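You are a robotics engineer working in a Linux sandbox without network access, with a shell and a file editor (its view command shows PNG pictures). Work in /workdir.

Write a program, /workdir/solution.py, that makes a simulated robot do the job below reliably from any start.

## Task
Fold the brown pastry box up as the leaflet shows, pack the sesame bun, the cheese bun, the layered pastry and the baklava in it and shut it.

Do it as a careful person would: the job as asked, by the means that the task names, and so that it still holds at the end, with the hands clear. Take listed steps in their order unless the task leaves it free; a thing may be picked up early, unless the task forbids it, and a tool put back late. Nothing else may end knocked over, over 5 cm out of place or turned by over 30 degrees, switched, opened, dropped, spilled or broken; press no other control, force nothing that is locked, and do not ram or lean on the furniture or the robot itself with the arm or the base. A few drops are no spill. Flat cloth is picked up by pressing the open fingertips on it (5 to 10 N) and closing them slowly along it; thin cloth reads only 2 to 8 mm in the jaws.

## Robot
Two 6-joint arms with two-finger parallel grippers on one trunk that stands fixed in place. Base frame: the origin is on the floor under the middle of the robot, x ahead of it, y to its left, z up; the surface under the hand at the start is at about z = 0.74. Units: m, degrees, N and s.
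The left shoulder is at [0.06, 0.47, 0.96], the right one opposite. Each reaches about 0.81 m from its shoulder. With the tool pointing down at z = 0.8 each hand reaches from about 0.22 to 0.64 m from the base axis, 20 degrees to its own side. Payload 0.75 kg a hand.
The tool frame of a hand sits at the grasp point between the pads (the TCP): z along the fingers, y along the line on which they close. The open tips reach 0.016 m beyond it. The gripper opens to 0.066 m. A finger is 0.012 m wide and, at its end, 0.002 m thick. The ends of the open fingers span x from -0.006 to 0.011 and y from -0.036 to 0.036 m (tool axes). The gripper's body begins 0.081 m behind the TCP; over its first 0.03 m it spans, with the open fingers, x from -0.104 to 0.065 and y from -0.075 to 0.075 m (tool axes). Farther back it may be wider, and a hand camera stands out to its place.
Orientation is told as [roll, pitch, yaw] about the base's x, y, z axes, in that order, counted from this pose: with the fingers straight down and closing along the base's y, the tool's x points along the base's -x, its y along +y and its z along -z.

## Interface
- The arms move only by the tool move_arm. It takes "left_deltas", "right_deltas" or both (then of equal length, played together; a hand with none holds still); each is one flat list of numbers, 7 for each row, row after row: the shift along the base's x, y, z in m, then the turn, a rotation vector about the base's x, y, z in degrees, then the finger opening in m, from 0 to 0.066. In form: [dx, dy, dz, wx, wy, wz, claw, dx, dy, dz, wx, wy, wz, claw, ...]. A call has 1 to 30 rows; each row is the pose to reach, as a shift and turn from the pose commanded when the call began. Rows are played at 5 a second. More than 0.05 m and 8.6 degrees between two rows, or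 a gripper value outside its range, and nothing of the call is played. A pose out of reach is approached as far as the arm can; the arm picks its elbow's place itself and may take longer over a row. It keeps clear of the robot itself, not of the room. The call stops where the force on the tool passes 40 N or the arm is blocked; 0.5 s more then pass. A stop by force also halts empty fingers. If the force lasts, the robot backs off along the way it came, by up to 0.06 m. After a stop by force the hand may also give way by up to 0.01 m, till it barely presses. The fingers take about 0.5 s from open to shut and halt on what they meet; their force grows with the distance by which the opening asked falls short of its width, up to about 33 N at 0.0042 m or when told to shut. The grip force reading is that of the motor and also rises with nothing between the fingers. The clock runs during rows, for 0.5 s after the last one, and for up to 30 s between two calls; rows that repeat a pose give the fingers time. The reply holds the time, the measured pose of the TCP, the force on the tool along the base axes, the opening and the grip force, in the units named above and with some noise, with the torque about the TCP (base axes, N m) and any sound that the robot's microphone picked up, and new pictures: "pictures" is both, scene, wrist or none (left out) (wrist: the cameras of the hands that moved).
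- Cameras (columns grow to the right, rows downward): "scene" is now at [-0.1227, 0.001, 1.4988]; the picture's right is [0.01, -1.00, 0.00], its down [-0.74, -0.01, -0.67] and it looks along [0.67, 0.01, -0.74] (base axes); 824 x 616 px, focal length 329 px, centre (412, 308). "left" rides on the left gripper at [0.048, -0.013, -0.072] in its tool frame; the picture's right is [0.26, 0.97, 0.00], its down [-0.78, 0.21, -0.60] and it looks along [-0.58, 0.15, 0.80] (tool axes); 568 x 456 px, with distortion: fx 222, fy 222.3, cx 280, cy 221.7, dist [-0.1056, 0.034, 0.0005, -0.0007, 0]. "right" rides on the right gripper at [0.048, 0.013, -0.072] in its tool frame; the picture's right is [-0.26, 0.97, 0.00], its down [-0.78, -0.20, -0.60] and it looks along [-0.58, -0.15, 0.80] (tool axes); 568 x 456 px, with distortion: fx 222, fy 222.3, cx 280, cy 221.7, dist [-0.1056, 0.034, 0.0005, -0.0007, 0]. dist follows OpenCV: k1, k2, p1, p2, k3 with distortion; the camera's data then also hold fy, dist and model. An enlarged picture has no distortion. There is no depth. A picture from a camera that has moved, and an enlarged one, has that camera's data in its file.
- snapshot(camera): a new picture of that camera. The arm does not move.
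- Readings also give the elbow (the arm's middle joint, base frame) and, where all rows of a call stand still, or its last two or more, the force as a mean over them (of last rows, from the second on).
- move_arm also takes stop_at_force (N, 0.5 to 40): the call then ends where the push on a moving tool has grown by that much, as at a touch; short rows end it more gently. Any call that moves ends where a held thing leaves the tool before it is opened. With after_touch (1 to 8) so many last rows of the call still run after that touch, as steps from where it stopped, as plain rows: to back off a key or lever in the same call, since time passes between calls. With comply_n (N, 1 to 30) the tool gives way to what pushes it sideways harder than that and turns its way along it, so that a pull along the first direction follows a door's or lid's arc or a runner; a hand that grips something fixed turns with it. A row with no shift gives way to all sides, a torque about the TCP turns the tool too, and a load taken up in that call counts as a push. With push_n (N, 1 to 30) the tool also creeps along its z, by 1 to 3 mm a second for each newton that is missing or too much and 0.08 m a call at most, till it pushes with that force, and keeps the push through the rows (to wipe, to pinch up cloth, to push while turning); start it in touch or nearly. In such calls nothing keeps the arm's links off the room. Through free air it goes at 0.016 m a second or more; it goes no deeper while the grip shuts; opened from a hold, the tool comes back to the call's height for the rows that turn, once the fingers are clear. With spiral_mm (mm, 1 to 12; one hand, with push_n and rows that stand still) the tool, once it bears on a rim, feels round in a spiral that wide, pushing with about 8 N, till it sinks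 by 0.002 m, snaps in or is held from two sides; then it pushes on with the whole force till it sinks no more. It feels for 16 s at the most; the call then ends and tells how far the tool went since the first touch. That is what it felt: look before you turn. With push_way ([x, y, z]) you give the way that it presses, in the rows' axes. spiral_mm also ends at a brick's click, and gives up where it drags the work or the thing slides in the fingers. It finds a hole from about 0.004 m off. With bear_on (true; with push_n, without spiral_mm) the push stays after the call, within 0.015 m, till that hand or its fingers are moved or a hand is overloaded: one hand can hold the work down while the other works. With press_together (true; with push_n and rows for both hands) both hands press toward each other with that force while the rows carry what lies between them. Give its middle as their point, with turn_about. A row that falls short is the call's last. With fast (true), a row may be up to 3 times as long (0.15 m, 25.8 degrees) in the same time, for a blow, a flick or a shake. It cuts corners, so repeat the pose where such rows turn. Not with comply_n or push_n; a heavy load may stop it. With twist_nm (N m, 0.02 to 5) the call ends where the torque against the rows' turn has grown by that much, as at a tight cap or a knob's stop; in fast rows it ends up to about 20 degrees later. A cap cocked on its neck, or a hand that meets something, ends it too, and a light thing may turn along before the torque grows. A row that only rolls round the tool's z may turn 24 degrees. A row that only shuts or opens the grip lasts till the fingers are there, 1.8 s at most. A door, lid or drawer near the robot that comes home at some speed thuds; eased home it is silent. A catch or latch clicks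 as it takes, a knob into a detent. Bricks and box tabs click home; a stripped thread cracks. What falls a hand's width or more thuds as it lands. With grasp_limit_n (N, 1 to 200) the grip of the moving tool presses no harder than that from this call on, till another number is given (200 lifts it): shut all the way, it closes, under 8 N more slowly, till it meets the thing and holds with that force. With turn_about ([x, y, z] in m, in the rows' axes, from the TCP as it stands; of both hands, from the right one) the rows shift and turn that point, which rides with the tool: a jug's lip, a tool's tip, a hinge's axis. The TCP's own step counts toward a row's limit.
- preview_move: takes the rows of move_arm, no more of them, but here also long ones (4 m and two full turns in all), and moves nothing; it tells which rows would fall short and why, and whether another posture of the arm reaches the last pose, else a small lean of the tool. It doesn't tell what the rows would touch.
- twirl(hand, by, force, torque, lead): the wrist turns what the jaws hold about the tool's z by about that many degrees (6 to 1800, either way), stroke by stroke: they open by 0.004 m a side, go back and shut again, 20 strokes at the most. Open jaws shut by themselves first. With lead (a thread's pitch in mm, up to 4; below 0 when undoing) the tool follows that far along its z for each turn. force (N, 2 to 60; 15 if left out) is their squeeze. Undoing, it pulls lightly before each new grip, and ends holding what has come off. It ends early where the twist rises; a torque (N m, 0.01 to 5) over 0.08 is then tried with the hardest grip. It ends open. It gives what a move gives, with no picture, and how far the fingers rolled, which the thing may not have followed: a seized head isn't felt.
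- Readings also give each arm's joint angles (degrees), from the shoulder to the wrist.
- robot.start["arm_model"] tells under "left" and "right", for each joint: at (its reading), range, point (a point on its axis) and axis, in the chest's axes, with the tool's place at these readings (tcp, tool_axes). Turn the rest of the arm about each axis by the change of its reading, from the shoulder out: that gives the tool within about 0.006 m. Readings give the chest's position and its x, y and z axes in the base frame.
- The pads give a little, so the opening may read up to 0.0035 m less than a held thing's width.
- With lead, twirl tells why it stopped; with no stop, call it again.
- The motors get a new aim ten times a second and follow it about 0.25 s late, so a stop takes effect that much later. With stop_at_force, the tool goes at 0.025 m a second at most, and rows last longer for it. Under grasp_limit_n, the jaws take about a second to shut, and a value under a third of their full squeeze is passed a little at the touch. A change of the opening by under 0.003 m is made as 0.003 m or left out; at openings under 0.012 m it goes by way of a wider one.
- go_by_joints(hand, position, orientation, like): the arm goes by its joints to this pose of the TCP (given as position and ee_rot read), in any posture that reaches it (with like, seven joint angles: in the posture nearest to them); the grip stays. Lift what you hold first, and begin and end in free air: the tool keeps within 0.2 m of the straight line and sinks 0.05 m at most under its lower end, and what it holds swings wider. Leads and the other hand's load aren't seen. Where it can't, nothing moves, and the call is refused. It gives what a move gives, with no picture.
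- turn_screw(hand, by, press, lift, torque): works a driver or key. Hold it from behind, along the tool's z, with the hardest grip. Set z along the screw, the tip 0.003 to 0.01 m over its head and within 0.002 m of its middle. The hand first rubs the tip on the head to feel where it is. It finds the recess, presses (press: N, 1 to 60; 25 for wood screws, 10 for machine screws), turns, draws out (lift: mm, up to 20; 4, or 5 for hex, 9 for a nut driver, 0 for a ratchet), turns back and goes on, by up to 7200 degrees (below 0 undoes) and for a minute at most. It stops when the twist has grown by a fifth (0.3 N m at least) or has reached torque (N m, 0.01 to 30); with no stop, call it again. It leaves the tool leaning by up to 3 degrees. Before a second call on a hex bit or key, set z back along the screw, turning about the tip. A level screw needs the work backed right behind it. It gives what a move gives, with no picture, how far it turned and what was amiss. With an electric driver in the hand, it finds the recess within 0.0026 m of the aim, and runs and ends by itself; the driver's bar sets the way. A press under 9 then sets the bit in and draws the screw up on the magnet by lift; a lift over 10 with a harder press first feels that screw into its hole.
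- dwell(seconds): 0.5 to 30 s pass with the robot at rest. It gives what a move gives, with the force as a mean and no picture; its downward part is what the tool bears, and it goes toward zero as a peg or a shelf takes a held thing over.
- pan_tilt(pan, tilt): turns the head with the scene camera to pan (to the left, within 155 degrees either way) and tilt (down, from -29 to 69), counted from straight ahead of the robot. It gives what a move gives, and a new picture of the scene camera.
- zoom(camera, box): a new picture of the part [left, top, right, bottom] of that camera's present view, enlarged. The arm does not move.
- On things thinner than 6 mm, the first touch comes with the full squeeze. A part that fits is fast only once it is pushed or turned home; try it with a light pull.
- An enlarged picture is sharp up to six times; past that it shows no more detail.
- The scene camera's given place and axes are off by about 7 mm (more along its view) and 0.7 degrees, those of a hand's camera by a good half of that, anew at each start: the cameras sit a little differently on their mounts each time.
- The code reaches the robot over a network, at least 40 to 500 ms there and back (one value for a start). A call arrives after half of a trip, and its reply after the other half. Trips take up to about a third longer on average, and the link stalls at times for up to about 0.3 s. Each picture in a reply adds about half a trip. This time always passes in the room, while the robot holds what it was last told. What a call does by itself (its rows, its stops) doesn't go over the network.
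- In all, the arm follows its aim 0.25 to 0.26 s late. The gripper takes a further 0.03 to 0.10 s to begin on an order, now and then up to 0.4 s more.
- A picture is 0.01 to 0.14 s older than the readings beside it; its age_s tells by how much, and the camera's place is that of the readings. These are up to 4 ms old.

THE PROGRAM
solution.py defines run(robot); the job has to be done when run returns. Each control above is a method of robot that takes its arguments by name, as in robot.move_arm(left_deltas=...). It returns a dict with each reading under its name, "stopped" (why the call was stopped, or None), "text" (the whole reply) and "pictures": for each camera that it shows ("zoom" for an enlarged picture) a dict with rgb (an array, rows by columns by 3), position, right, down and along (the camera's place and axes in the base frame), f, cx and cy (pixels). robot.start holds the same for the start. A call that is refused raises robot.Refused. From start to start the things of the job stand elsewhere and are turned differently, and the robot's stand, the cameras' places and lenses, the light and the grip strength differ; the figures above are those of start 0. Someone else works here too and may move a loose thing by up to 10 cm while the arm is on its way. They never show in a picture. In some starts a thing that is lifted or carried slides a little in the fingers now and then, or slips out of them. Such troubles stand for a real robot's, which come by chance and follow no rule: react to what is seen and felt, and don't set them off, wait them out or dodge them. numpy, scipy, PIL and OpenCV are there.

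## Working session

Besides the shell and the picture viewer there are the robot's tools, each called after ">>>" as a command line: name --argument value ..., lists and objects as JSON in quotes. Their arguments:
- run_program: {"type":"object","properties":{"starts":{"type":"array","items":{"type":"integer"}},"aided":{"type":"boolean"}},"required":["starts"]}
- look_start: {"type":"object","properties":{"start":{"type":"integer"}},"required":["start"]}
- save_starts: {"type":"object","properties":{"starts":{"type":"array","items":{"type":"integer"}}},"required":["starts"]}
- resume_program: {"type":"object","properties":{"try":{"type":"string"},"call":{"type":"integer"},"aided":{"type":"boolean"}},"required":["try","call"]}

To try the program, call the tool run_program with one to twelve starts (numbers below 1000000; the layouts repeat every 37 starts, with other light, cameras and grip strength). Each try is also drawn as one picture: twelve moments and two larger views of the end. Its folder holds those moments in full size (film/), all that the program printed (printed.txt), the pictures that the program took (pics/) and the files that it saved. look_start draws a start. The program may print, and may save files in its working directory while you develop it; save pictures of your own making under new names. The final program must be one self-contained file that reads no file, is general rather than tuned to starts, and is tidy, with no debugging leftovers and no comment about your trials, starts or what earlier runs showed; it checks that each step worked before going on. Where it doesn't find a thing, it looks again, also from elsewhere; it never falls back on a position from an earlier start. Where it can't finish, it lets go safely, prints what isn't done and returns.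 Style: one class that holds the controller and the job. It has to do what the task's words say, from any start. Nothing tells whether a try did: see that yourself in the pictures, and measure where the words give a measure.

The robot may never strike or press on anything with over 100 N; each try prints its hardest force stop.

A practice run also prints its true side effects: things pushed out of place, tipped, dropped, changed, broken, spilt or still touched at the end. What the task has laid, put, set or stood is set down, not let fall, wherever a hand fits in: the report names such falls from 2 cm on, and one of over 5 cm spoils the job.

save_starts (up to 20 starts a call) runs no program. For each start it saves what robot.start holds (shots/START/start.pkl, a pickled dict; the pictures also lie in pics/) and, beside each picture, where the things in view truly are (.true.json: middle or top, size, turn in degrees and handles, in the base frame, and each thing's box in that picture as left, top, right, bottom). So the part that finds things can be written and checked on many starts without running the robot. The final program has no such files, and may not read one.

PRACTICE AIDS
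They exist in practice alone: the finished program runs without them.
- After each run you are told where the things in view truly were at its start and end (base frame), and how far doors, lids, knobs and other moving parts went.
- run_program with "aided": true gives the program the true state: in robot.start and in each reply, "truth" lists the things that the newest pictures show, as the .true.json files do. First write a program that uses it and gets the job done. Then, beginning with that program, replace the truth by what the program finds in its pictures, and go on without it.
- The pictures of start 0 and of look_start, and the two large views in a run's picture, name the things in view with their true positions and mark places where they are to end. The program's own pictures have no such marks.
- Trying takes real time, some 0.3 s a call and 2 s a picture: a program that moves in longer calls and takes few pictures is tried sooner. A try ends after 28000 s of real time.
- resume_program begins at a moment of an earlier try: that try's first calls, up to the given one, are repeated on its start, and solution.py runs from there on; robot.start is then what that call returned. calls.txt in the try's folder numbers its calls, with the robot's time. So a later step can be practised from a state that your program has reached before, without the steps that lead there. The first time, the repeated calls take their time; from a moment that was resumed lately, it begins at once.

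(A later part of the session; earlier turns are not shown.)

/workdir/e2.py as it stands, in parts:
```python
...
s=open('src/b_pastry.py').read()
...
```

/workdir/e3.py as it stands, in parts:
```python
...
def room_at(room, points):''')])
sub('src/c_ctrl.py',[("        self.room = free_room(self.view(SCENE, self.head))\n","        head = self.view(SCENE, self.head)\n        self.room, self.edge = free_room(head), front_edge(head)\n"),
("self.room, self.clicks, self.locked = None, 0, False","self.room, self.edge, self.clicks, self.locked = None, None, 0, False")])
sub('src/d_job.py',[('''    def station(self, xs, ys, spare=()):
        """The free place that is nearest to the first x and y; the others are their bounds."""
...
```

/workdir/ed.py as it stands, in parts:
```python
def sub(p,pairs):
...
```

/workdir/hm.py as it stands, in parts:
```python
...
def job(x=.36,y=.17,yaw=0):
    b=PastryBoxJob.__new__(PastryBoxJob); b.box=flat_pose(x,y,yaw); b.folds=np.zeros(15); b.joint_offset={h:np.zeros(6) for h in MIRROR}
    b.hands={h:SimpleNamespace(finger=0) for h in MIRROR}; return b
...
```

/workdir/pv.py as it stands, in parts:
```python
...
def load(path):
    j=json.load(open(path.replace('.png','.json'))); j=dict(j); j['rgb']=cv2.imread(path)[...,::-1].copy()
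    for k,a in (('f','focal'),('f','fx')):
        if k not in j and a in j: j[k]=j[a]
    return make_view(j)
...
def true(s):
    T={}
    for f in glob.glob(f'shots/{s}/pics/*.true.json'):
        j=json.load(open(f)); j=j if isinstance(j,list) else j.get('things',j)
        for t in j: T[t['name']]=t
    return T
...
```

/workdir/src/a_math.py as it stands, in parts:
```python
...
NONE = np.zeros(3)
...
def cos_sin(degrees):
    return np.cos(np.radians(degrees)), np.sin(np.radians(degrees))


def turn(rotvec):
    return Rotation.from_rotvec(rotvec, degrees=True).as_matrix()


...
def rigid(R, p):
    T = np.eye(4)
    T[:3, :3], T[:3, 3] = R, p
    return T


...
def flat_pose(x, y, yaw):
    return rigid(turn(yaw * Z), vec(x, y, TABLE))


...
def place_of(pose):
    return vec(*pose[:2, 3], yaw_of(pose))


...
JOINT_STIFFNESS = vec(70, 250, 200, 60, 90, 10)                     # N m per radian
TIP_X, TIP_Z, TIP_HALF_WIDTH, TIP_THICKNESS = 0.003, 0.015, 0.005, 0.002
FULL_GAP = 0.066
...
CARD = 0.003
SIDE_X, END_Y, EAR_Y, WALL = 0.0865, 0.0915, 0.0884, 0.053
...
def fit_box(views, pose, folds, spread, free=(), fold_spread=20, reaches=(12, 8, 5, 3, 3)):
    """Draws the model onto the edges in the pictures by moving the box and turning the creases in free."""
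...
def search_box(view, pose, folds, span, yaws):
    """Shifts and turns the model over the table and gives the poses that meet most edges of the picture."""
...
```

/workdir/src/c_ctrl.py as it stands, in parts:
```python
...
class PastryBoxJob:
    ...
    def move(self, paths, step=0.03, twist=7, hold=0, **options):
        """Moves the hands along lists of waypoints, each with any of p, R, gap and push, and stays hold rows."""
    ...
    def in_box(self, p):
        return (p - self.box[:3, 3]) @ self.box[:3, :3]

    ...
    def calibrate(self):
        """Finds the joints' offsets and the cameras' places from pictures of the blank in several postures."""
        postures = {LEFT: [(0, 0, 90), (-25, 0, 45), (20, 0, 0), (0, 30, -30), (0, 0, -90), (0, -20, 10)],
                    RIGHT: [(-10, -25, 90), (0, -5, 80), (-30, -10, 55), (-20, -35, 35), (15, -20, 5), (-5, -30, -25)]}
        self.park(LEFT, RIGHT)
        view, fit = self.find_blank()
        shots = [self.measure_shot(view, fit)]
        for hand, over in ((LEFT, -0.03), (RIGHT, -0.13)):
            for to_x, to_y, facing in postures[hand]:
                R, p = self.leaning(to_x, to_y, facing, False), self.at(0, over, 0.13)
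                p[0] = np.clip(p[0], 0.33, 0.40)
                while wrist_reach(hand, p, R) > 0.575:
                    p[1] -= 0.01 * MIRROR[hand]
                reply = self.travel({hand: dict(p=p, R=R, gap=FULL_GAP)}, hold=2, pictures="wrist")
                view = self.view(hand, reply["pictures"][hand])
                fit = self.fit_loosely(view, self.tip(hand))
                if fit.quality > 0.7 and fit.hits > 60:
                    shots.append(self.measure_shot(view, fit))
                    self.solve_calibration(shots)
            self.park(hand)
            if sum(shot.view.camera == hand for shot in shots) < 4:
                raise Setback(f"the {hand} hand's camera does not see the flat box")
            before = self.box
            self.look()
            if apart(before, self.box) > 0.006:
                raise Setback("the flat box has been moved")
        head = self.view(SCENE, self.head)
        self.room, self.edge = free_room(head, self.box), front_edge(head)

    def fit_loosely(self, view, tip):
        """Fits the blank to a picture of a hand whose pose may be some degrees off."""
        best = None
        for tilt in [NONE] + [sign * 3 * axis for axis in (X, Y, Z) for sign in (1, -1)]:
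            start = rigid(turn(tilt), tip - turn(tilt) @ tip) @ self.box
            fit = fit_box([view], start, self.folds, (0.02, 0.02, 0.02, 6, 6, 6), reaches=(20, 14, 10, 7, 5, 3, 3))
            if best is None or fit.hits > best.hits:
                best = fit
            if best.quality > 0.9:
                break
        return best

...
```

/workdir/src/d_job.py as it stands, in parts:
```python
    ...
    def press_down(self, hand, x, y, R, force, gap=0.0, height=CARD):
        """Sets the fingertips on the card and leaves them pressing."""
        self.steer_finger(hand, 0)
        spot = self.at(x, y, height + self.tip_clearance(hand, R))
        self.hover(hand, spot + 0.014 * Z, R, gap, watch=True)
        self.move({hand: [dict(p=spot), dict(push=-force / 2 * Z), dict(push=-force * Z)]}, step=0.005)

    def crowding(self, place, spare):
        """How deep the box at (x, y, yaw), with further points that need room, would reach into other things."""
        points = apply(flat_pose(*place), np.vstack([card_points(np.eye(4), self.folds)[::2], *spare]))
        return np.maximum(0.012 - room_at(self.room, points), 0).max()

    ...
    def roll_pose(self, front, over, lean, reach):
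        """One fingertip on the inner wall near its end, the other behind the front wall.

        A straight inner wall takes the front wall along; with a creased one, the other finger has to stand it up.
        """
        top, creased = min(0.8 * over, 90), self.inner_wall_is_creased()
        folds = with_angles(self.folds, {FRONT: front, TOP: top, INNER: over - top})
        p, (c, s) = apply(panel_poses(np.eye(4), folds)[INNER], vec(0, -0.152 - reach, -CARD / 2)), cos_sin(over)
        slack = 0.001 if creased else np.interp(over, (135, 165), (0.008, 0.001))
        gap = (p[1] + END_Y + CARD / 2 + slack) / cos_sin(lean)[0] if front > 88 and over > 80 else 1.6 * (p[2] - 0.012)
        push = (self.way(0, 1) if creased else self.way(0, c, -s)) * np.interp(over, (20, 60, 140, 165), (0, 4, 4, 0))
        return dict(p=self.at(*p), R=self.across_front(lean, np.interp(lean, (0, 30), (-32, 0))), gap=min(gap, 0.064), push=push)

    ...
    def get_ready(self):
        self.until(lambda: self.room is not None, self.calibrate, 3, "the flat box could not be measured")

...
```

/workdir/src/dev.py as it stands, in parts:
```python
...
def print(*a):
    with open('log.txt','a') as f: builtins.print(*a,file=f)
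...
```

View /workdir/m.png

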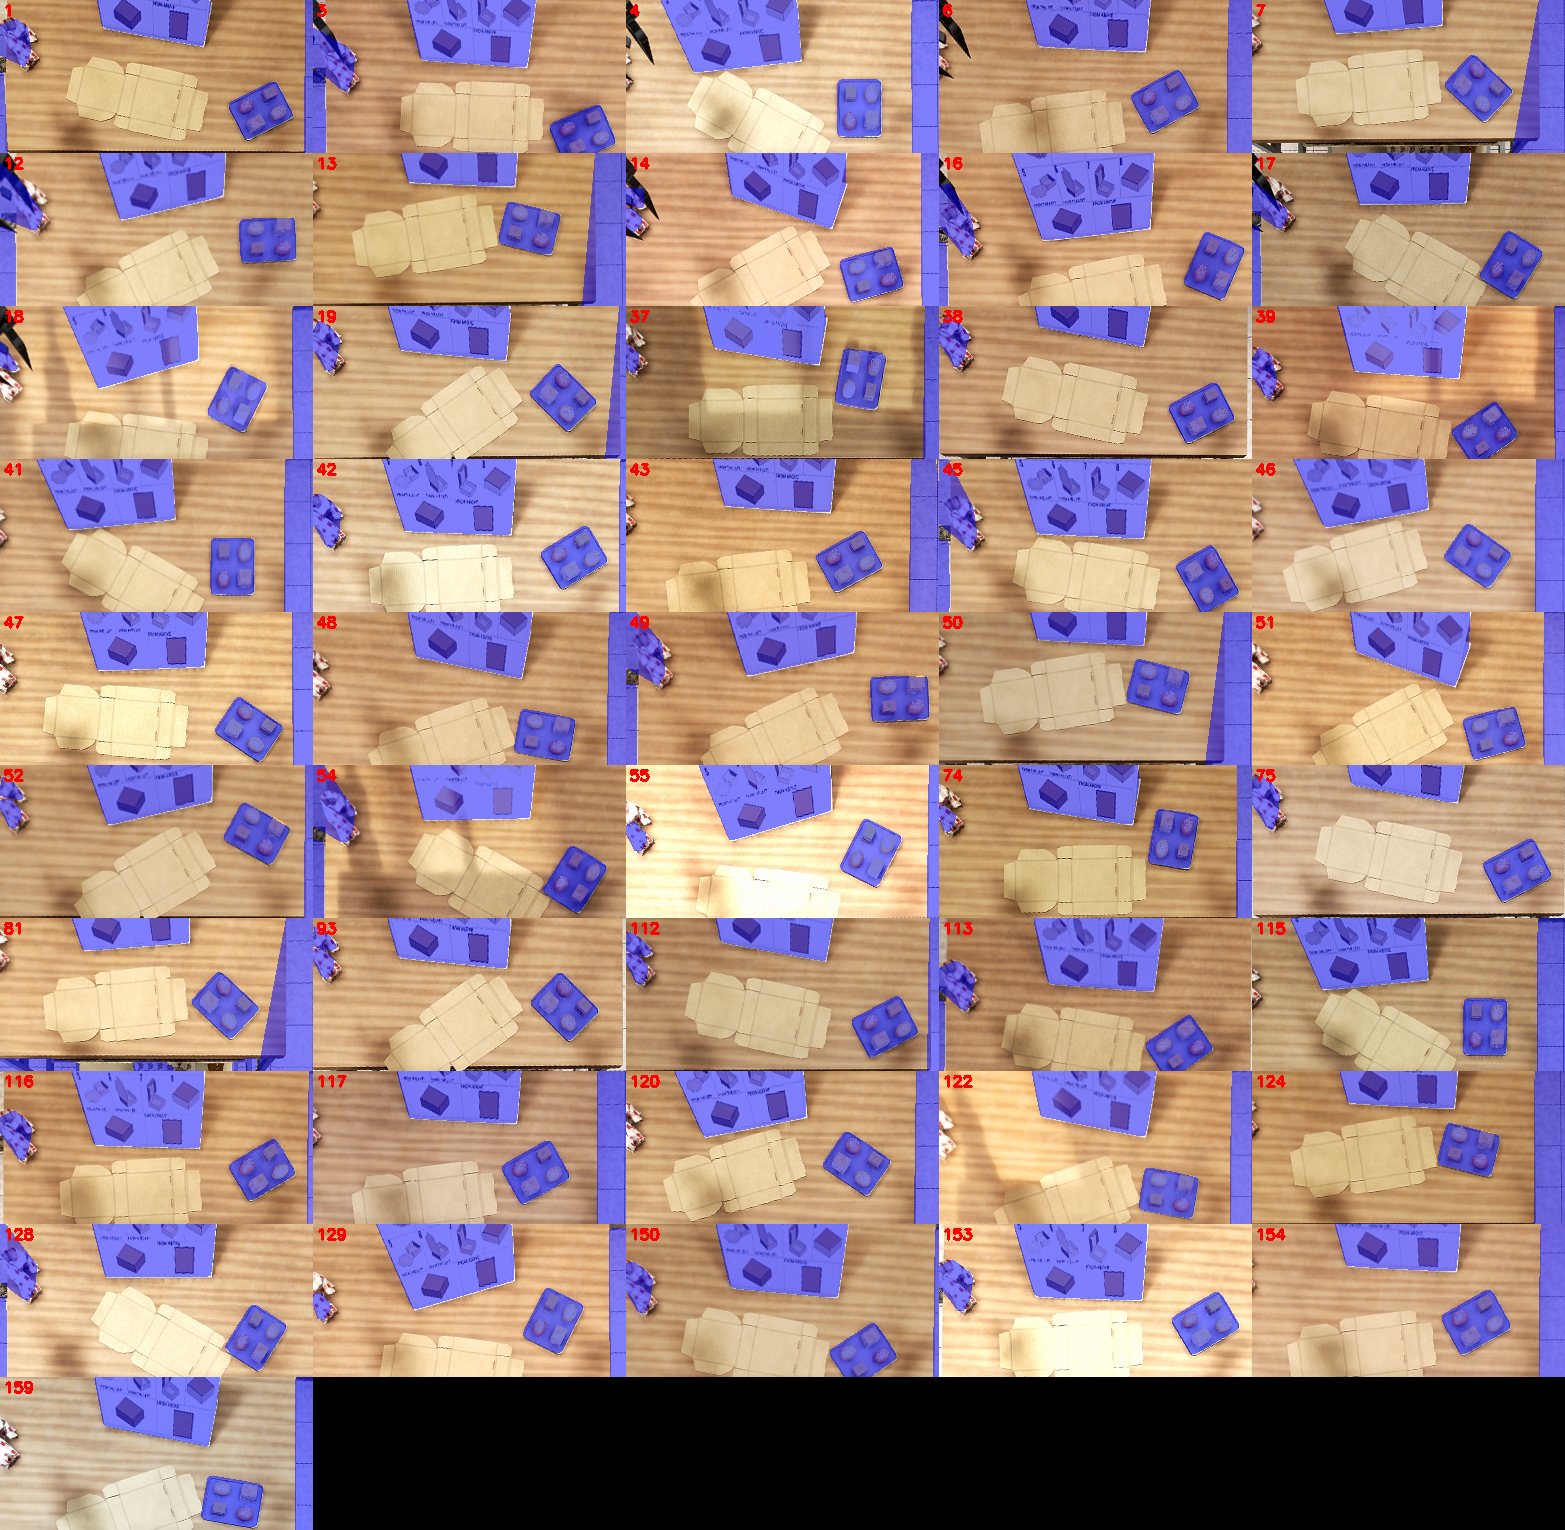

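```bash
cd /workdir; sed -n 375,412p src/a_math.py; sed -n 480,522p src/a_math.py; cat > t60.py <<'E'
from pv import *
import sys,time
from multiprocessing import Pool
cv2.setNumThreads(1)
H=pickle.load(open('heads.pkl','rb')); folds=np.zeros(15)
def old(view,box,tip):
    best = None
    for tilt in [NONE] + [sign * 3 * axis for axis in (X, Y, Z) for sign in (1, -1)]:
        start = rigid(turn(tilt), tip - turn(tilt) @ tip) @ box
        fit = fit_box([view], start, folds, (0.02, 0.02, 0.02, 6, 6, 6), reaches=(20, 14, 10, 7, 5, 3, 3))
        if best is None or fit.hits > best.hits: best = fit
        if best.quality > 0.9: break
    return best
def new(view,box,tip):
    best = None
    starts=[box]+list(search_box(view,box,folds,0.05,range(-8,9,2)))
    starts=starts+[rigid(turn(tilt), tip - turn(tilt) @ tip) @ starts[1] for tilt in [sign * 3 * axis for axis in (X, Y, Z) for sign in (1, -1)]]
    for start in starts:
        fit = fit_box([view], start, folds, (0.02, 0.02, 0.02, 6, 6, 6), reaches=(20, 14, 10, 7, 5, 3, 3))
        if best is None or fit.hits > best.hits: best = fit
        if best.quality > 0.9: break
    return best
def one(f):
    d=f.rsplit('/',1)[0]; out=[]
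    box=flat_pose(*place_of(H[f]))
    for h in ('left','right'):
        for p in [p for p in sorted(glob.glob(d+'/*_%s.png'%h)) if '000_' not in p][:6]:
            v=load(p); tip=v.pose[:3,3]+.1*v.pose[:3,2]
            r=[]
            for fn in FN:
                t=time.process_time(); fit=fn(v,box,tip); r.append((fit.quality,fit.hits,time.process_time()-t))
            out.append((p,r))
    return out
FN=(old,new)
if __name__=='__main__':
    with Pool(2) as p: R=sum(p.map(one,list(H)),[])
    A=np.array([r for _,r in R]); pickle.dump(R,open('t60.pkl','wb'))
    for k in range(len(FN)): print(FN[k].__name__,len(A),'q>.7',(A[:,k,0]>.7).sum(),'q>.85',(A[:,k,0]>.85).sum(),'time %.2f max %.2f'%(A[:,k,2].mean(),A[:,k,2].max()))
    for p,r in R:
        if min(x[0] for x in r)<.85: print(p,' | '.join('%.2f %d'%x[:2] for x in r))
E
time python3 t60.py | head -90
```

```text
def fit_box(views, pose, folds, spread, free=(), fold_spread=20, reaches=(12, 8, 5, 3, 3)):
    """Draws the model onto the edges in the pictures by moving the box and turning the creases in free."""
    free = list(free)
    prior = np.r_[spread, [fold_spread] * len(free)] ** -2.0
    x, information = np.zeros(len(prior)), np.diag(prior)
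    hit, panel = np.zeros(0), np.zeros(0, int)

    def state(x):
        turned = folds.copy()
        turned[free] += x[6:]
        return rigid(turn(x[3:6]) @ pose[:3, :3], pose[:3, 3] + x[:3]), turned

    steps = np.r_[[1e-4] * 3, [0.02] * 3, [0.1] * len(free)]
    for reach in reaches:
        varied = [panel_poses(*state(x + step)) for step in np.diag(steps)]
        offsets, found = np.arange(-reach, reach + 1.0), []
        for view in views:
            index, a, normal, contrast = edge_contrast(view, *state(x), reach)
            merit = np.minimum(contrast, 0.3) * np.exp(-0.6 * (offsets / reach) ** 2) + contrast * 1e-3
            best = np.clip(merit.argmax(1), 1, 2 * reach - 1)
            before, peak, after = (contrast[np.arange(len(index)), best + k] for k in (-1, 0, 1))
            miss = offsets[best] + np.clip((before - after) / np.minimum(before - 2 * peak + after, -1e-6) / 2, -0.5, 0.5)
            slopes = [((project(view, edge_points(view, p)[0][index]) - a) * normal).sum(1) for p in varied]
            found.append((np.array(slopes).T / steps, miss, np.clip((peak - 0.025) / 0.08, 0, 1), EDGES.panel[index]))
        J, miss, trust, panel = (np.concatenate(column) for column in zip(*found))
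        change = np.zeros(len(x))
        for slack in (reach, reach / 2, reach / 3, reach / 3):
            weight = 0.25 * trust / (1 + ((miss - J @ change) / max(slack, 1)) ** 2) ** 2
            information = J.T @ (J * weight[:, None]) + np.diag(prior)
            change = np.linalg.solve(information, J.T @ (weight * miss) - prior * x)
        x = x + change
        hit = trust * (np.abs(miss - J @ change) < 1.5)
    fitted_pose, fitted_folds = state(x)
    return SimpleNamespace(pose=fitted_pose, folds=fitted_folds, covariance=np.linalg.inv(information),
                           hits=hit.sum(), quality=hit.sum() / max(len(hit), 20),
                           panel_quality=(np.bincount(panel, hit, PANEL_COUNT) + 2) / (np.bincount(panel, None, PANEL_COUNT) + 2))


def edge_maps(view, hidden, middle, span, cell, rating):
    """The table seen from above, rated as an edge of each of 24 directions from the colours to its left and right."""
    xs, ys = (np.arange(-span, span, cell) + x for x in middle[:2])
    seen = cv2.erode(top_view(view, 1 - hidden, xs, ys), np.ones((5, 5))) > 0.5
    sides = [cv2.GaussianBlur(top_view(view, view.log, xs - s * cell, ys + c * cell), (0, 0), 0.7)
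             for c, s in zip(*cos_sin(np.arange(0, 360, 15)))]
    edges = [cv2.dilate(edge * seen, np.ones((3, 3))) for edge in rating(np.array(sides), np.roll(sides, 12, 0))]
    return SimpleNamespace(edges=edges, seen=seen, corner=(xs[0], ys[0]), cell=cell, eye=view.pose[:3, 3])


def edge_votes(maps, points, ways, shifts):
    """For each shift along x and y, how well edge points with their directions meet the edges in the maps."""
    votes = np.zeros((len(shifts), len(shifts)))
    for ray, way in zip(points - maps.eye, ways):
        scale, way = (TABLE - maps.eye[2]) / min(ray[2], -0.01), way - ray * way[2] / min(ray[2], -0.01)
        rows, columns = (np.round((maps.eye[k] + (ray[k] + shifts) * scale - maps.corner[k]) / maps.cell).astype(int)
                         for k in (0, 1))
        edge = maps.edges[round(np.degrees(np.arctan2(way[1], way[0])) / 15) % 24]
        votes += edge.take(rows, 0, mode="clip").take(columns, 1, mode="clip")
    return votes


def card_edge_rating(left, right):
    across = contrast_of(left - right)
    return np.clip((across - np.roll(across, 6, 0)) / 0.08, 0, 1)


def search_box(view, pose, folds, span, yaws):
    """Shifts and turns the model over the table and gives the poses that meet most edges of the picture."""
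    maps = edge_maps(view, view.hidden, pose[:3, 3], span + 0.45, 0.003, card_edge_rating)
    maps.edges = [(edge - cv2.blur(edge, (21, 21))) * maps.seen for edge in maps.edges]
    shifts, found = np.arange(-span, span, 0.006), []
    for yaw in yaws:
        turned = rigid(turn(yaw * Z) @ pose[:3, :3], pose[:3, 3])
        poses = panel_poses(turned, folds)
        points, _, along = edge_points(view, poses)
        use = np.flatnonzero(in_sight(view, poses, points) & (~EDGES.crease | (np.abs(folds[EDGES.panel]) > 25)))[::2]
        votes = edge_votes(maps, points[use], along[use], shifts)
        i, j = np.unravel_index(votes.argmax(), votes.shape)
        found.append((votes[i, j], rigid(turned[:3, :3], turned[:3, 3] + vec(shifts[i], shifts[j], 0))))
    return [place for _, place in sorted(found, key=lambda item: -item[0])[:4]]


old 540 q>.7 533 q>.85 524 time 0.07 max 0.34
new 540 q>.7 539 q>.85 532 time 0.36 max 0.91
runs/070_start16/pics/017_right.png 0.76 99 | 0.80 107
runs/070_start18/pics/006_left.png 0.68 95 | 0.78 94
runs/082_start41/pics/019_right.png 0.90 135 | 0.78 120
runs/082_start46/pics/019_right.png 0.75 174 | 0.75 174
runs/082_start54/pics/004_left.png 0.85 251 | 0.85 253
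runs/082_start54/pics/009_left.png 0.81 157 | 0.81 159
runs/082_start55/pics/020_right.png 0.75 193 | 0.95 233
runs/082_start55/pics/021_right.png 0.76 73 | 0.92 93
runs/082_start55/pics/024_right.png 0.41 71 | 0.99 175
runs/089_start39/pics/022_right.png 0.73 200 | 0.93 285
runs/090_start93/pics/006_left.png 0.76 138 | 0.90 148
runs/091_start115/pics/019_right.png 0.87 142 | 0.82 139
runs/091_start120/pics/006_left.png 0.36 105 | 0.98 264
runs/091_start120/pics/012_left.png 0.45 118 | 0.98 255
runs/091_start120/pics/019_right.png 0.78 171 | 0.98 217
runs/093_start122/pics/004_left.png 0.46 105 | 0.99 213
runs/093_start122/pics/007_left.png 0.42 82 | 0.93 163
runs/093_start122/pics/012_left.png 0.34 51 | 0.98 149
runs/092_start129/pics/006_left.png 1.00 107 | 0.53 90
runs/093_start153/pics/021_right.png 0.95 281 | 0.81 240
real	2m2.106s
user	3m44.599s
sys	0m12.082s
```

```bash
cd /workdir; python3 - <<'E'
from ed import sub
sub('src/c_ctrl.py',[('''        """Fits the blank to a picture of a hand whose pose may be some degrees off."""
        best = None
        for tilt in [NONE] + [sign * 3 * axis for axis in (X, Y, Z) for sign in (1, -1)]:
            start = rigid(turn(tilt), tip - turn(tilt) @ tip) @ self.box
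            fit = fit_box([view], start, self.folds, (0.02, 0.02, 0.02, 6, 6, 6), reaches=(20, 14, 10, 7, 5, 3, 3))
            if best is None or fit.hits > best.hits:
                best = fit
''','''        """Fits the blank to a picture of a hand whose pose may be some degrees and centimetres off."""
        best, places = None, [self.box] + search_box(view, self.box, self.folds, 0.05, range(-8, 9, 2))
        tilts = [turn(sign * 3 * axis) for axis in (X, Y, Z) for sign in (1, -1)]
        for start in places + [rigid(tilt, tip - tilt @ tip) @ place for tilt in tilts for place in places[:2]]:
            fit = fit_box([view], start, self.folds, (0.02, 0.02, 0.02, 6, 6, 6), reaches=(20, 14, 10, 7, 5, 3, 3))
            if best is None or fit.hits > best.hits:
                best = fit
'''),('if fit.quality > 0.7 and fit.hits > 60:','if fit.quality > 0.74 and fit.hits > 60:')])
sub('src/d_job.py',[('self.calibrate, 3, "the flat','self.calibrate, 5, "the flat')])
s=open('t60.py').read()
a=s.index('def new('); b=s.index('def one(')
s=s[:a]+'''def new(view,box,tip):
    b=job(); b.box=box; return b.fit_loosely(view,tip)
'''+s[b:]
s=s.replace('FN=(old,new)','FN=(new,)')
open('t60.py','w').write(s)
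E
time python3 t60.py | head -40; grep -n "STOPPED\|MOVED\|Starting over" runs/093_start{122,150,117,154,159}/log.txt | cut -c1-220 | grep -v "bun\|pastry\|baklava" | head -40
```

```text
new 540 q>.7 539 q>.85 536 time 0.37 max 1.14
runs/070_start16/pics/017_right.png 0.80 107
runs/070_start18/pics/006_left.png 0.68 95
runs/082_start46/pics/019_right.png 0.75 174
runs/082_start54/pics/009_left.png 0.81 159
runs/093_start122/log.txt:6:Starting over, as the left hand's camera does not see the flat box.
runs/093_start122/log.txt:11:Starting over, as the left hand's camera does not see the flat box.
runs/093_start122/log.txt:43:STOPPED stopped in row 6 (left hand): the force on the tool passed its limit at 40 N (the readings are from after the stop); the commanded pose is now the measured one []
runs/093_start122/log.txt:46:Starting over, as the arm was stopped: stopped in row 6 (left hand): the force on the tool passed its limit at 40 N (the readings are from after the stop); the commanded pose is now the measu
runs/093_start122/log.txt:183:STOPPED stopped in row 4 (left hand): the force on the tool passed its limit at 40 N (the readings are from after the stop); the commanded pose is now the measured one []
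runs/093_start122/log.txt:185:Starting over, as the arm was stopped: stopped in row 4 (left hand): the force on the tool passed its limit at 40 N (the readings are from after the stop); the commanded pose is now the meas
runs/093_start150/log.txt:99:STOPPED stopped in row 14 (left hand): the held thing left the tool; the commanded pose is now the measured one []
runs/093_start117/log.txt:119:STOPPED stopped in row 18 (left hand): the force on the tool passed its limit at 40 N (the readings are from after the stop); the commanded pose is now the measured one []
runs/093_start117/log.txt:121:Starting over, as the arm was stopped: stopped in row 18 (left hand): the force on the tool passed its limit at 40 N (the readings are from after the stop); the commanded pose is now the mea
runs/093_start154/log.txt:190:STOPPED stopped in row 11 (right hand): the held thing left the tool; the commanded pose is now the measured one []
runs/093_start154/log.txt:191:STOPPED stopped in row 4 (right hand): the held thing left the tool; the commanded pose is now the measured one []
real	1m47.938s
user	3m18.824s
sys	0m10.861s
```

```bash
cd /workdir; cat > t61.py <<'E'
import glob,re,numpy as np,collections
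D=collections.defaultdict(list)
def arr(s): return np.array([float(x) for x in s.split()])
pat=re.compile(r'\[(\d+)\] (\w+):(\d+) (\w) B \[(.*?)\] err \[(.*?)\] F \[(.*?)\] g (\S+) q \[(.*?)\]')
for f in sorted(glob.glob('runs/08[29]*/log.txt')+glob.glob('runs/09*/log.txt')):
    L=[m for m in map(pat.match,open(f)) if m]
    for i,m in enumerate(L):
        if m[2]=='press_down':
            B=arr(m[5]); key=(m[4],'Y%+.0f'%(round(B[1]/20)*20),'hi' if B[2]>30 else 'lo')
            prev=L[i-1]
            D[key].append((arr(m[7])[2],arr(prev[6])[2],arr(m[6])[2],arr(m[9])[2]))
for k,v in sorted(D.items()):
    v=np.array(v)
    if len(v)>3: print(k,len(v),'Fz pct',np.percentile(v[:,0],[0,10,50,90,100]).round(0),'hover err z',np.percentile(v[:,1],[0,10,50,90,100]).round(1),'slope %.1f corr %.2f'%(np.polyfit(v[:,1],v[:,0],1)[0],np.corrcoef(v[:,1],v[:,0])[0,1]),'z err slope %.1f corr %.2f'%(np.polyfit(v[:,2],v[:,0],1)[0],np.corrcoef(v[:,2],v[:,0])[0,1]))
E
python3 t61.py; sed -n 172,200p runs/093_start122/log.txt | cut -c1-250
```

```text
('l', 'Y+180', 'lo') 56 Fz pct [ 9. 12. 16. 22. 32.] hover err z [-4.   0.   1.2  2.2  4.2] slope -2.3 corr -0.62 z err slope 2.5 corr 0.45
('l', 'Y+20', 'lo') 46 Fz pct [15. 20. 23. 26. 28.] hover err z [-2.3 -0.4  0.8  2.   4.5] slope -0.9 corr -0.45 z err slope 1.4 corr 0.38
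('r', 'Y-120', 'lo') 34 Fz pct [22. 24. 26. 28. 30.] hover err z [-3.  -1.9  0.2  1.5  2.5] slope -0.4 corr -0.30 z err slope 0.9 corr 0.43
('r', 'Y-160', 'lo') 49 Fz pct [10. 13. 16. 17. 18.] hover err z [-3.5 -0.8  1.   2.1  3.7] slope -0.4 corr -0.35 z err slope 0.7 corr 0.44
('r', 'Y-180', 'lo') 20 Fz pct [14. 16. 21. 27. 28.] hover err z [-2.9 -2.5  0.3  1.8  1.9] slope -1.4 corr -0.54 z err slope 0.9 corr 0.38
('r', 'Y-200', 'lo') 21 Fz pct [18. 19. 21. 25. 28.] hover err z [-3.8 -1.1  0.   0.9  1.7] slope -0.9 corr -0.45 z err slope 1.0 corr 0.47
('r', 'Y-40', 'lo') 65 Fz pct [ 8. 20. 24. 26. 30.] hover err z [-5.3 -3.5 -0.7  2.1  4.1] slope -0.5 corr -0.25 z err slope 1.4 corr 0.32
('r', 'Y-60', 'lo') 21 Fz pct [ 3.  5. 23. 26. 34.] hover err z [-4.8 -3.1 -0.7  1.1  3.1] slope -1.4 corr -0.27 z err slope 0.6 corr 0.96
('r', 'Y-80', 'hi') 70 Fz pct [16. 17. 18. 20. 21.] hover err z [-7.1 -1.2  0.7  3.1  4.4] slope -0.1 corr -0.15 z err slope 0.3 corr 0.37
('r', 'Y-80', 'lo') 38 Fz pct [ 3. 22. 25. 28. 30.] hover err z [-5.6 -4.3 -0.6  3.2  3.6] slope -0.4 corr -0.26 z err slope 0.6 corr 0.84
SETTLE left [-3.8  0.5 -0.1]
  > look:confirm_box [218] true [0.36, 0.151, 0.741] -1.0 tilt 0 est-true [-6.   0.2] -1.5 q 0.80 fw=19.5/21 in=0.1/-2 bw=2/0 lid=-2/0 S+=90/87 S-=89/90 W-=1/0 E+f=83/86 E+b=87/87 E-f=85/85 E-b=87/87
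[219] hover:1081 l B [ 3.4 24.9 19.9] err [ 3.6 -1.2  0.7] F [ 1.5 -1.   1.3] g 0.5 q [ 31  31 109  39  42  93]
[220] press_down:1096 l B [ 2.4 25.3  6.2] err [ 2.5 -0.8  1. ] F [ 1.8  0.7 25.1] g 0.2 q [ 31  33 110  41  40  90]
  > look:hold_floor [221] true [0.36, 0.151, 0.741] -1.0 tilt 0 est-true [-6.2 -0.5] -1.4 q 0.82 fw=19.5/21 in=0.1?/-2 bw=2/0 lid=-2/0 S+=90/87 S-=89/90 W-=1?/0 E+f=83/86 E+b=87/87 E-f=85/85 E-b=87/87
[223] hover:1081 r B [  -2.5 -216.7   25.9] err [-2.5 -0.2 -1.1] F [-0.3  0.3  2.3] g 23.7 q [ 43  34 110  70  26 -14]
MOVED sesame bun [223..224] [ 0. -7.  0.]
MOVED cheese bun [223..224] [ 2. -9.  0.]
MOVED layered pastry [223..224] [ 0. -9.  0.]
MOVED baklava [223..224] [ 2. -7.  0.]
MOVED pastry pan [223..224] [  1. -10.   0.]
STOPPED stopped in row 4 (left hand): the force on the tool passed its limit at 40 N (the readings are from after the stop); the commanded pose is now the measured one []
[224] stand_front_wall_up:1372 r B [   4.8 -185.5   47.1] err [0. 0. 0.] F [-2.9 -7.7  8.4] g 63.0 q [ 44  34 106  66  26  -8]
Starting over, as the arm was stopped: stopped in row 4 (left hand): the force on the tool passed its limit at 40 N (the readings are from after the stop); the commanded pose is now the measured one.
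[225] let_go:885 r B [   1.3 -228.    44.8] err [-3.5  0.6 -8.5] F [ 2.1  2.6 -2.9] g 66.0 q [ 42  30 109  63  28  -6]
SETTLE right [-5.6  0.4 -8.2]
[228] let_go:885 l B [11.5 36.4 39.1] err [ 3.  -3.3  4.9] F [ 2.9 -1.1 -2.8] g 14.3 q [ 29  28 110  39  44  92]
SETTLE left [ 2.8 -5.5  6.7]
  > look:take_stock [232] true [0.367, 0.153, 0.741] 0.0 tilt 0 est-true [-6.1  0. ] -0.4 q 0.87 fw=24.3?/25 in=0.3?/-2 bw=2/0 lid=-2/0 S+=89?/87 S-=89?/90 W-=1/0 E+f=84?/86 E+b=87/87 E-f=85?/85 E-b=87/87
  bring_to [350. 145.   0.] from [360.9 153.   -0.4]
  > look:confirm_box [234] true [0.367, 0.153, 0.741] 0.0 tilt 0 est-true [-6.1  0. ] -0.5 q 0.84 fw=24.3/25 in=0.3/-2 bw=2/0 lid=-2/0 S+=89/87 S-=89/90 W-=1/0 E+f=84/86 E+b=87/87 E-f=85/85 E-b=87/87
[235] hover:1081 l B [ 0.3 26.  20.6] err [0.3 0.  1.4] F [ 0.8 -0.2  1.9] g 0.0 q [ 30  31 109  40  42  93]
[236] press_down:1096 l B [ 0.2 27.1  6.1] err [0.2 1.2 1. ] F [ 1.5  2.7 23.5] g 0.0 q [ 30  33 110  41  40  91]
  > look:hold_floor [237] true [0.367, 0.153, 0.741] 0.0 tilt 0 est-true [-6.  -0.2] -0.5 q 0.87 fw=24.3/25 in=0.3?/-2 bw=2/0 lid=-2/0 S+=89/87 S-=89/90 W-=1?/0 E+f=84/86 E+b=87/87 E-f=85/85 E-b=87/87
[239] hover:1081 r B [   0.2 -213.2   38.2] err [0.2 0.2 0.9] F [ 0.1 -0.2  2.6] g 40.9 q [ 41  34 107  65  28 -10]
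[240] stand_front_wall_up:1372 r B [  5.3 -89.9 104.9] err [ 5.3 -3.4  1.3] F [-2.4 -5.   0.6] g 63.9 q [51 38 82 37 35 29]
[241] roll_inner_wall:1385 r B [  2.5 -76.5  22.3] err [2.5 6.  1.8] F [ 4.8  9.8 -4.9] g 16.1 q [ 70  60  51 -33  61  89]
[242] roll_inner_wall:1386 r B [  2.5 -83.1  22.4] err [ 2.5 -0.6  1.9] F [ -5.  -12.1   5.1] g 8.5 q [ 70  61  50 -33  62  88]
[243] draw_down:1398 r B [  2.8 -83.5  22.5] err [ 2.8 -1.   2. ] F [ 1.5  2.7 -0.6] g 8.3 q [ 70  61  50 -33  62  88]
```

```bash
cd /workdir; python3 - <<'E'
from ed import sub
sub('src/d_job.py',[
('''        self.move({hand: [dict(p=spot), dict(push=-force / 2 * Z), dict(push=-force * Z)]}, step=0.005)
''','''        self.move({hand: [dict(p=spot), dict(push=-force / 2 * Z), dict(push=-force * Z)]}, step=0.005)
        excess, state = self.reading[hand + "_ft_force"][2] - force - 8, self.hands[hand]
        if excess > 3:
            state.sent = state.sent[0] - excess / STIFFEST * Z, state.sent[1]
            self.move({hand: {}})
'''),
('''        gap = (p[1] + END_Y + CARD / 2 + slack) / cos_sin(lean)[0] if front > 88 and over > 80 else 1.6 * (p[2] - 0.012)
''','''        lowest = 0.012 if creased else 0.034
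        gap = (p[1] + END_Y + CARD / 2 + slack) / cos_sin(lean)[0] if front > 88 and over > 80 else max(1.6 * (p[2] - lowest), 0.012)
''')])
sub('src/a_math.py',[('''TIP_X, TIP_Z,''','''STIFFEST = 3000                                                     # N per metre, for a hand close to its shoulder
TIP_X, TIP_Z,''')])
E
cat > t62.py <<'E'
from hm import *
b=job(.35,.145); b.folds[FRONT]=20
for front,over,lean,reach in [(8,12,35,.046),(24,12,35,.042),(40,12,35,.042),(56,12,35,.042),(72,12,35,.042),(88,12,35,.042),(90,35,35,.043),(90,55,34,.043),(90,75,32,.043),(90,90,26,.042)]:
    r=b.roll_pose(front,over,lean,reach); print(front,over,b.in_box(r['p'])*1e3,'gap %.0f'%(r['gap']*1e3),'outer',b.in_box(r['p']-r['R'][:,1]*r['gap'])*1e3)
E
python3 t62.py; python3 - <<'E'
import json,glob
for t in json.load(open(glob.glob('/workdir/shots/0/pics/*scene.true.json')[0])):
    if 'pan' in str(t.get('name','')): print(t)
E
cat mk2.py; cat sm.py
```

```text
8 12 [   0.  -194.9   25.5] gap 12 outer [   0.  -204.7   18.6]
24 12 [   0.  -181.    50.7] gap 27 outer [   0.  -202.9   35.4]
40 12 [   0.  -164.    73.5] gap 63 outer [   0.  -215.7   37.2]
56 12 [   0.  -141.4   90.6] gap 64 outer [   0.  -193.8   53.9]
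72 12 [   0.  -114.9  100.9] gap 64 outer [   0.  -167.3   64.2]
88 12 [  0.  -86.5 103.5] gap 64 outer [   0.  -139.    66.8]
90 35 [  0.  -64.5  97.2] gap 64 outer [   0.  -117.    60.5]
90 55 [  0.  -51.9  85.8] gap 64 outer [   0. -105.   50.]
90 75 [  0.  -43.9  70.8] gap 59 outer [  0.  -93.8  39.6]
90 90 [  0.  -42.4  58.3] gap 64 outer [  0.  -99.9  30.3]
import sys,glob
# mk2.py EXP [RUN STAGE]
parts=sorted(glob.glob('src/[a-z]_*.py'))+['src/dev.py','ex/%s.py'%sys.argv[1]]; st='None'
if len(sys.argv)>2:
    d='runs/'+sys.argv[2]; n,b=open('%s/state_%s.txt'%(d,sys.argv[3])).read().split(); st=repr(b); print('resume',d,'call',n)
open('solution.py','w').write(''.join(open(p).read() for p in parts)+'STATE=%s\n'%st)
import sys,glob,re
for d in sorted(glob.glob('runs/%s_*'%sys.argv[1])):
    try: L=open(d+'/log.txt').read().split('\n')
    except Exception: print(d,'no log'); continue
    out=[]; checks=0
    for l in L:
        m=re.match(r'===== (\w+) call (\d+) t ([\d.]+)',l)
        if m: out.append('(%d) %s@%s'%(checks,m[1],m[2])); checks=0
        elif 'look:check' in l: checks+=1
        elif l.startswith('Starting over'): out.append('\n    !'+l[18:110]+'\n   ')
        elif l.startswith(('FAILED','DONE','Traceback')): out.append('\n  '+l[:150])
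        elif l.startswith('SOUND'): out.append(l[15:-2])
    print(d[5:],' '.join(out))
    e=[l for l in L if '> end' in l]
    if e: print('  ',re.sub(r'/-?\d+','',re.sub(' +',' ',e[-1]))[:230])Traceback (most recent call last):
  File "<stdin>", line 3, in <module>
AttributeError: 'str' object has no attribute 'get'
```

```bash
cd /workdir; python3 - <<'E'
from ed import sub
sub('src/d_job.py',[('lowest = 0.012 if creased else 0.034','lowest = 0.012 if creased or front > 88 else 0.034')])
E
python3 t62.py | tail -3; python3 mk2.py full; python3 -c "import ast;ast.parse(open('solution.py').read())"
```

```text
90 55 [  0.  -51.9  85.8] gap 64 outer [   0. -105.   50.]
90 75 [  0.  -43.9  70.8] gap 64 outer [  0.  -98.1  36.9]
90 90 [  0.  -42.4  58.3] gap 64 outer [  0.  -99.9  30.3]
```

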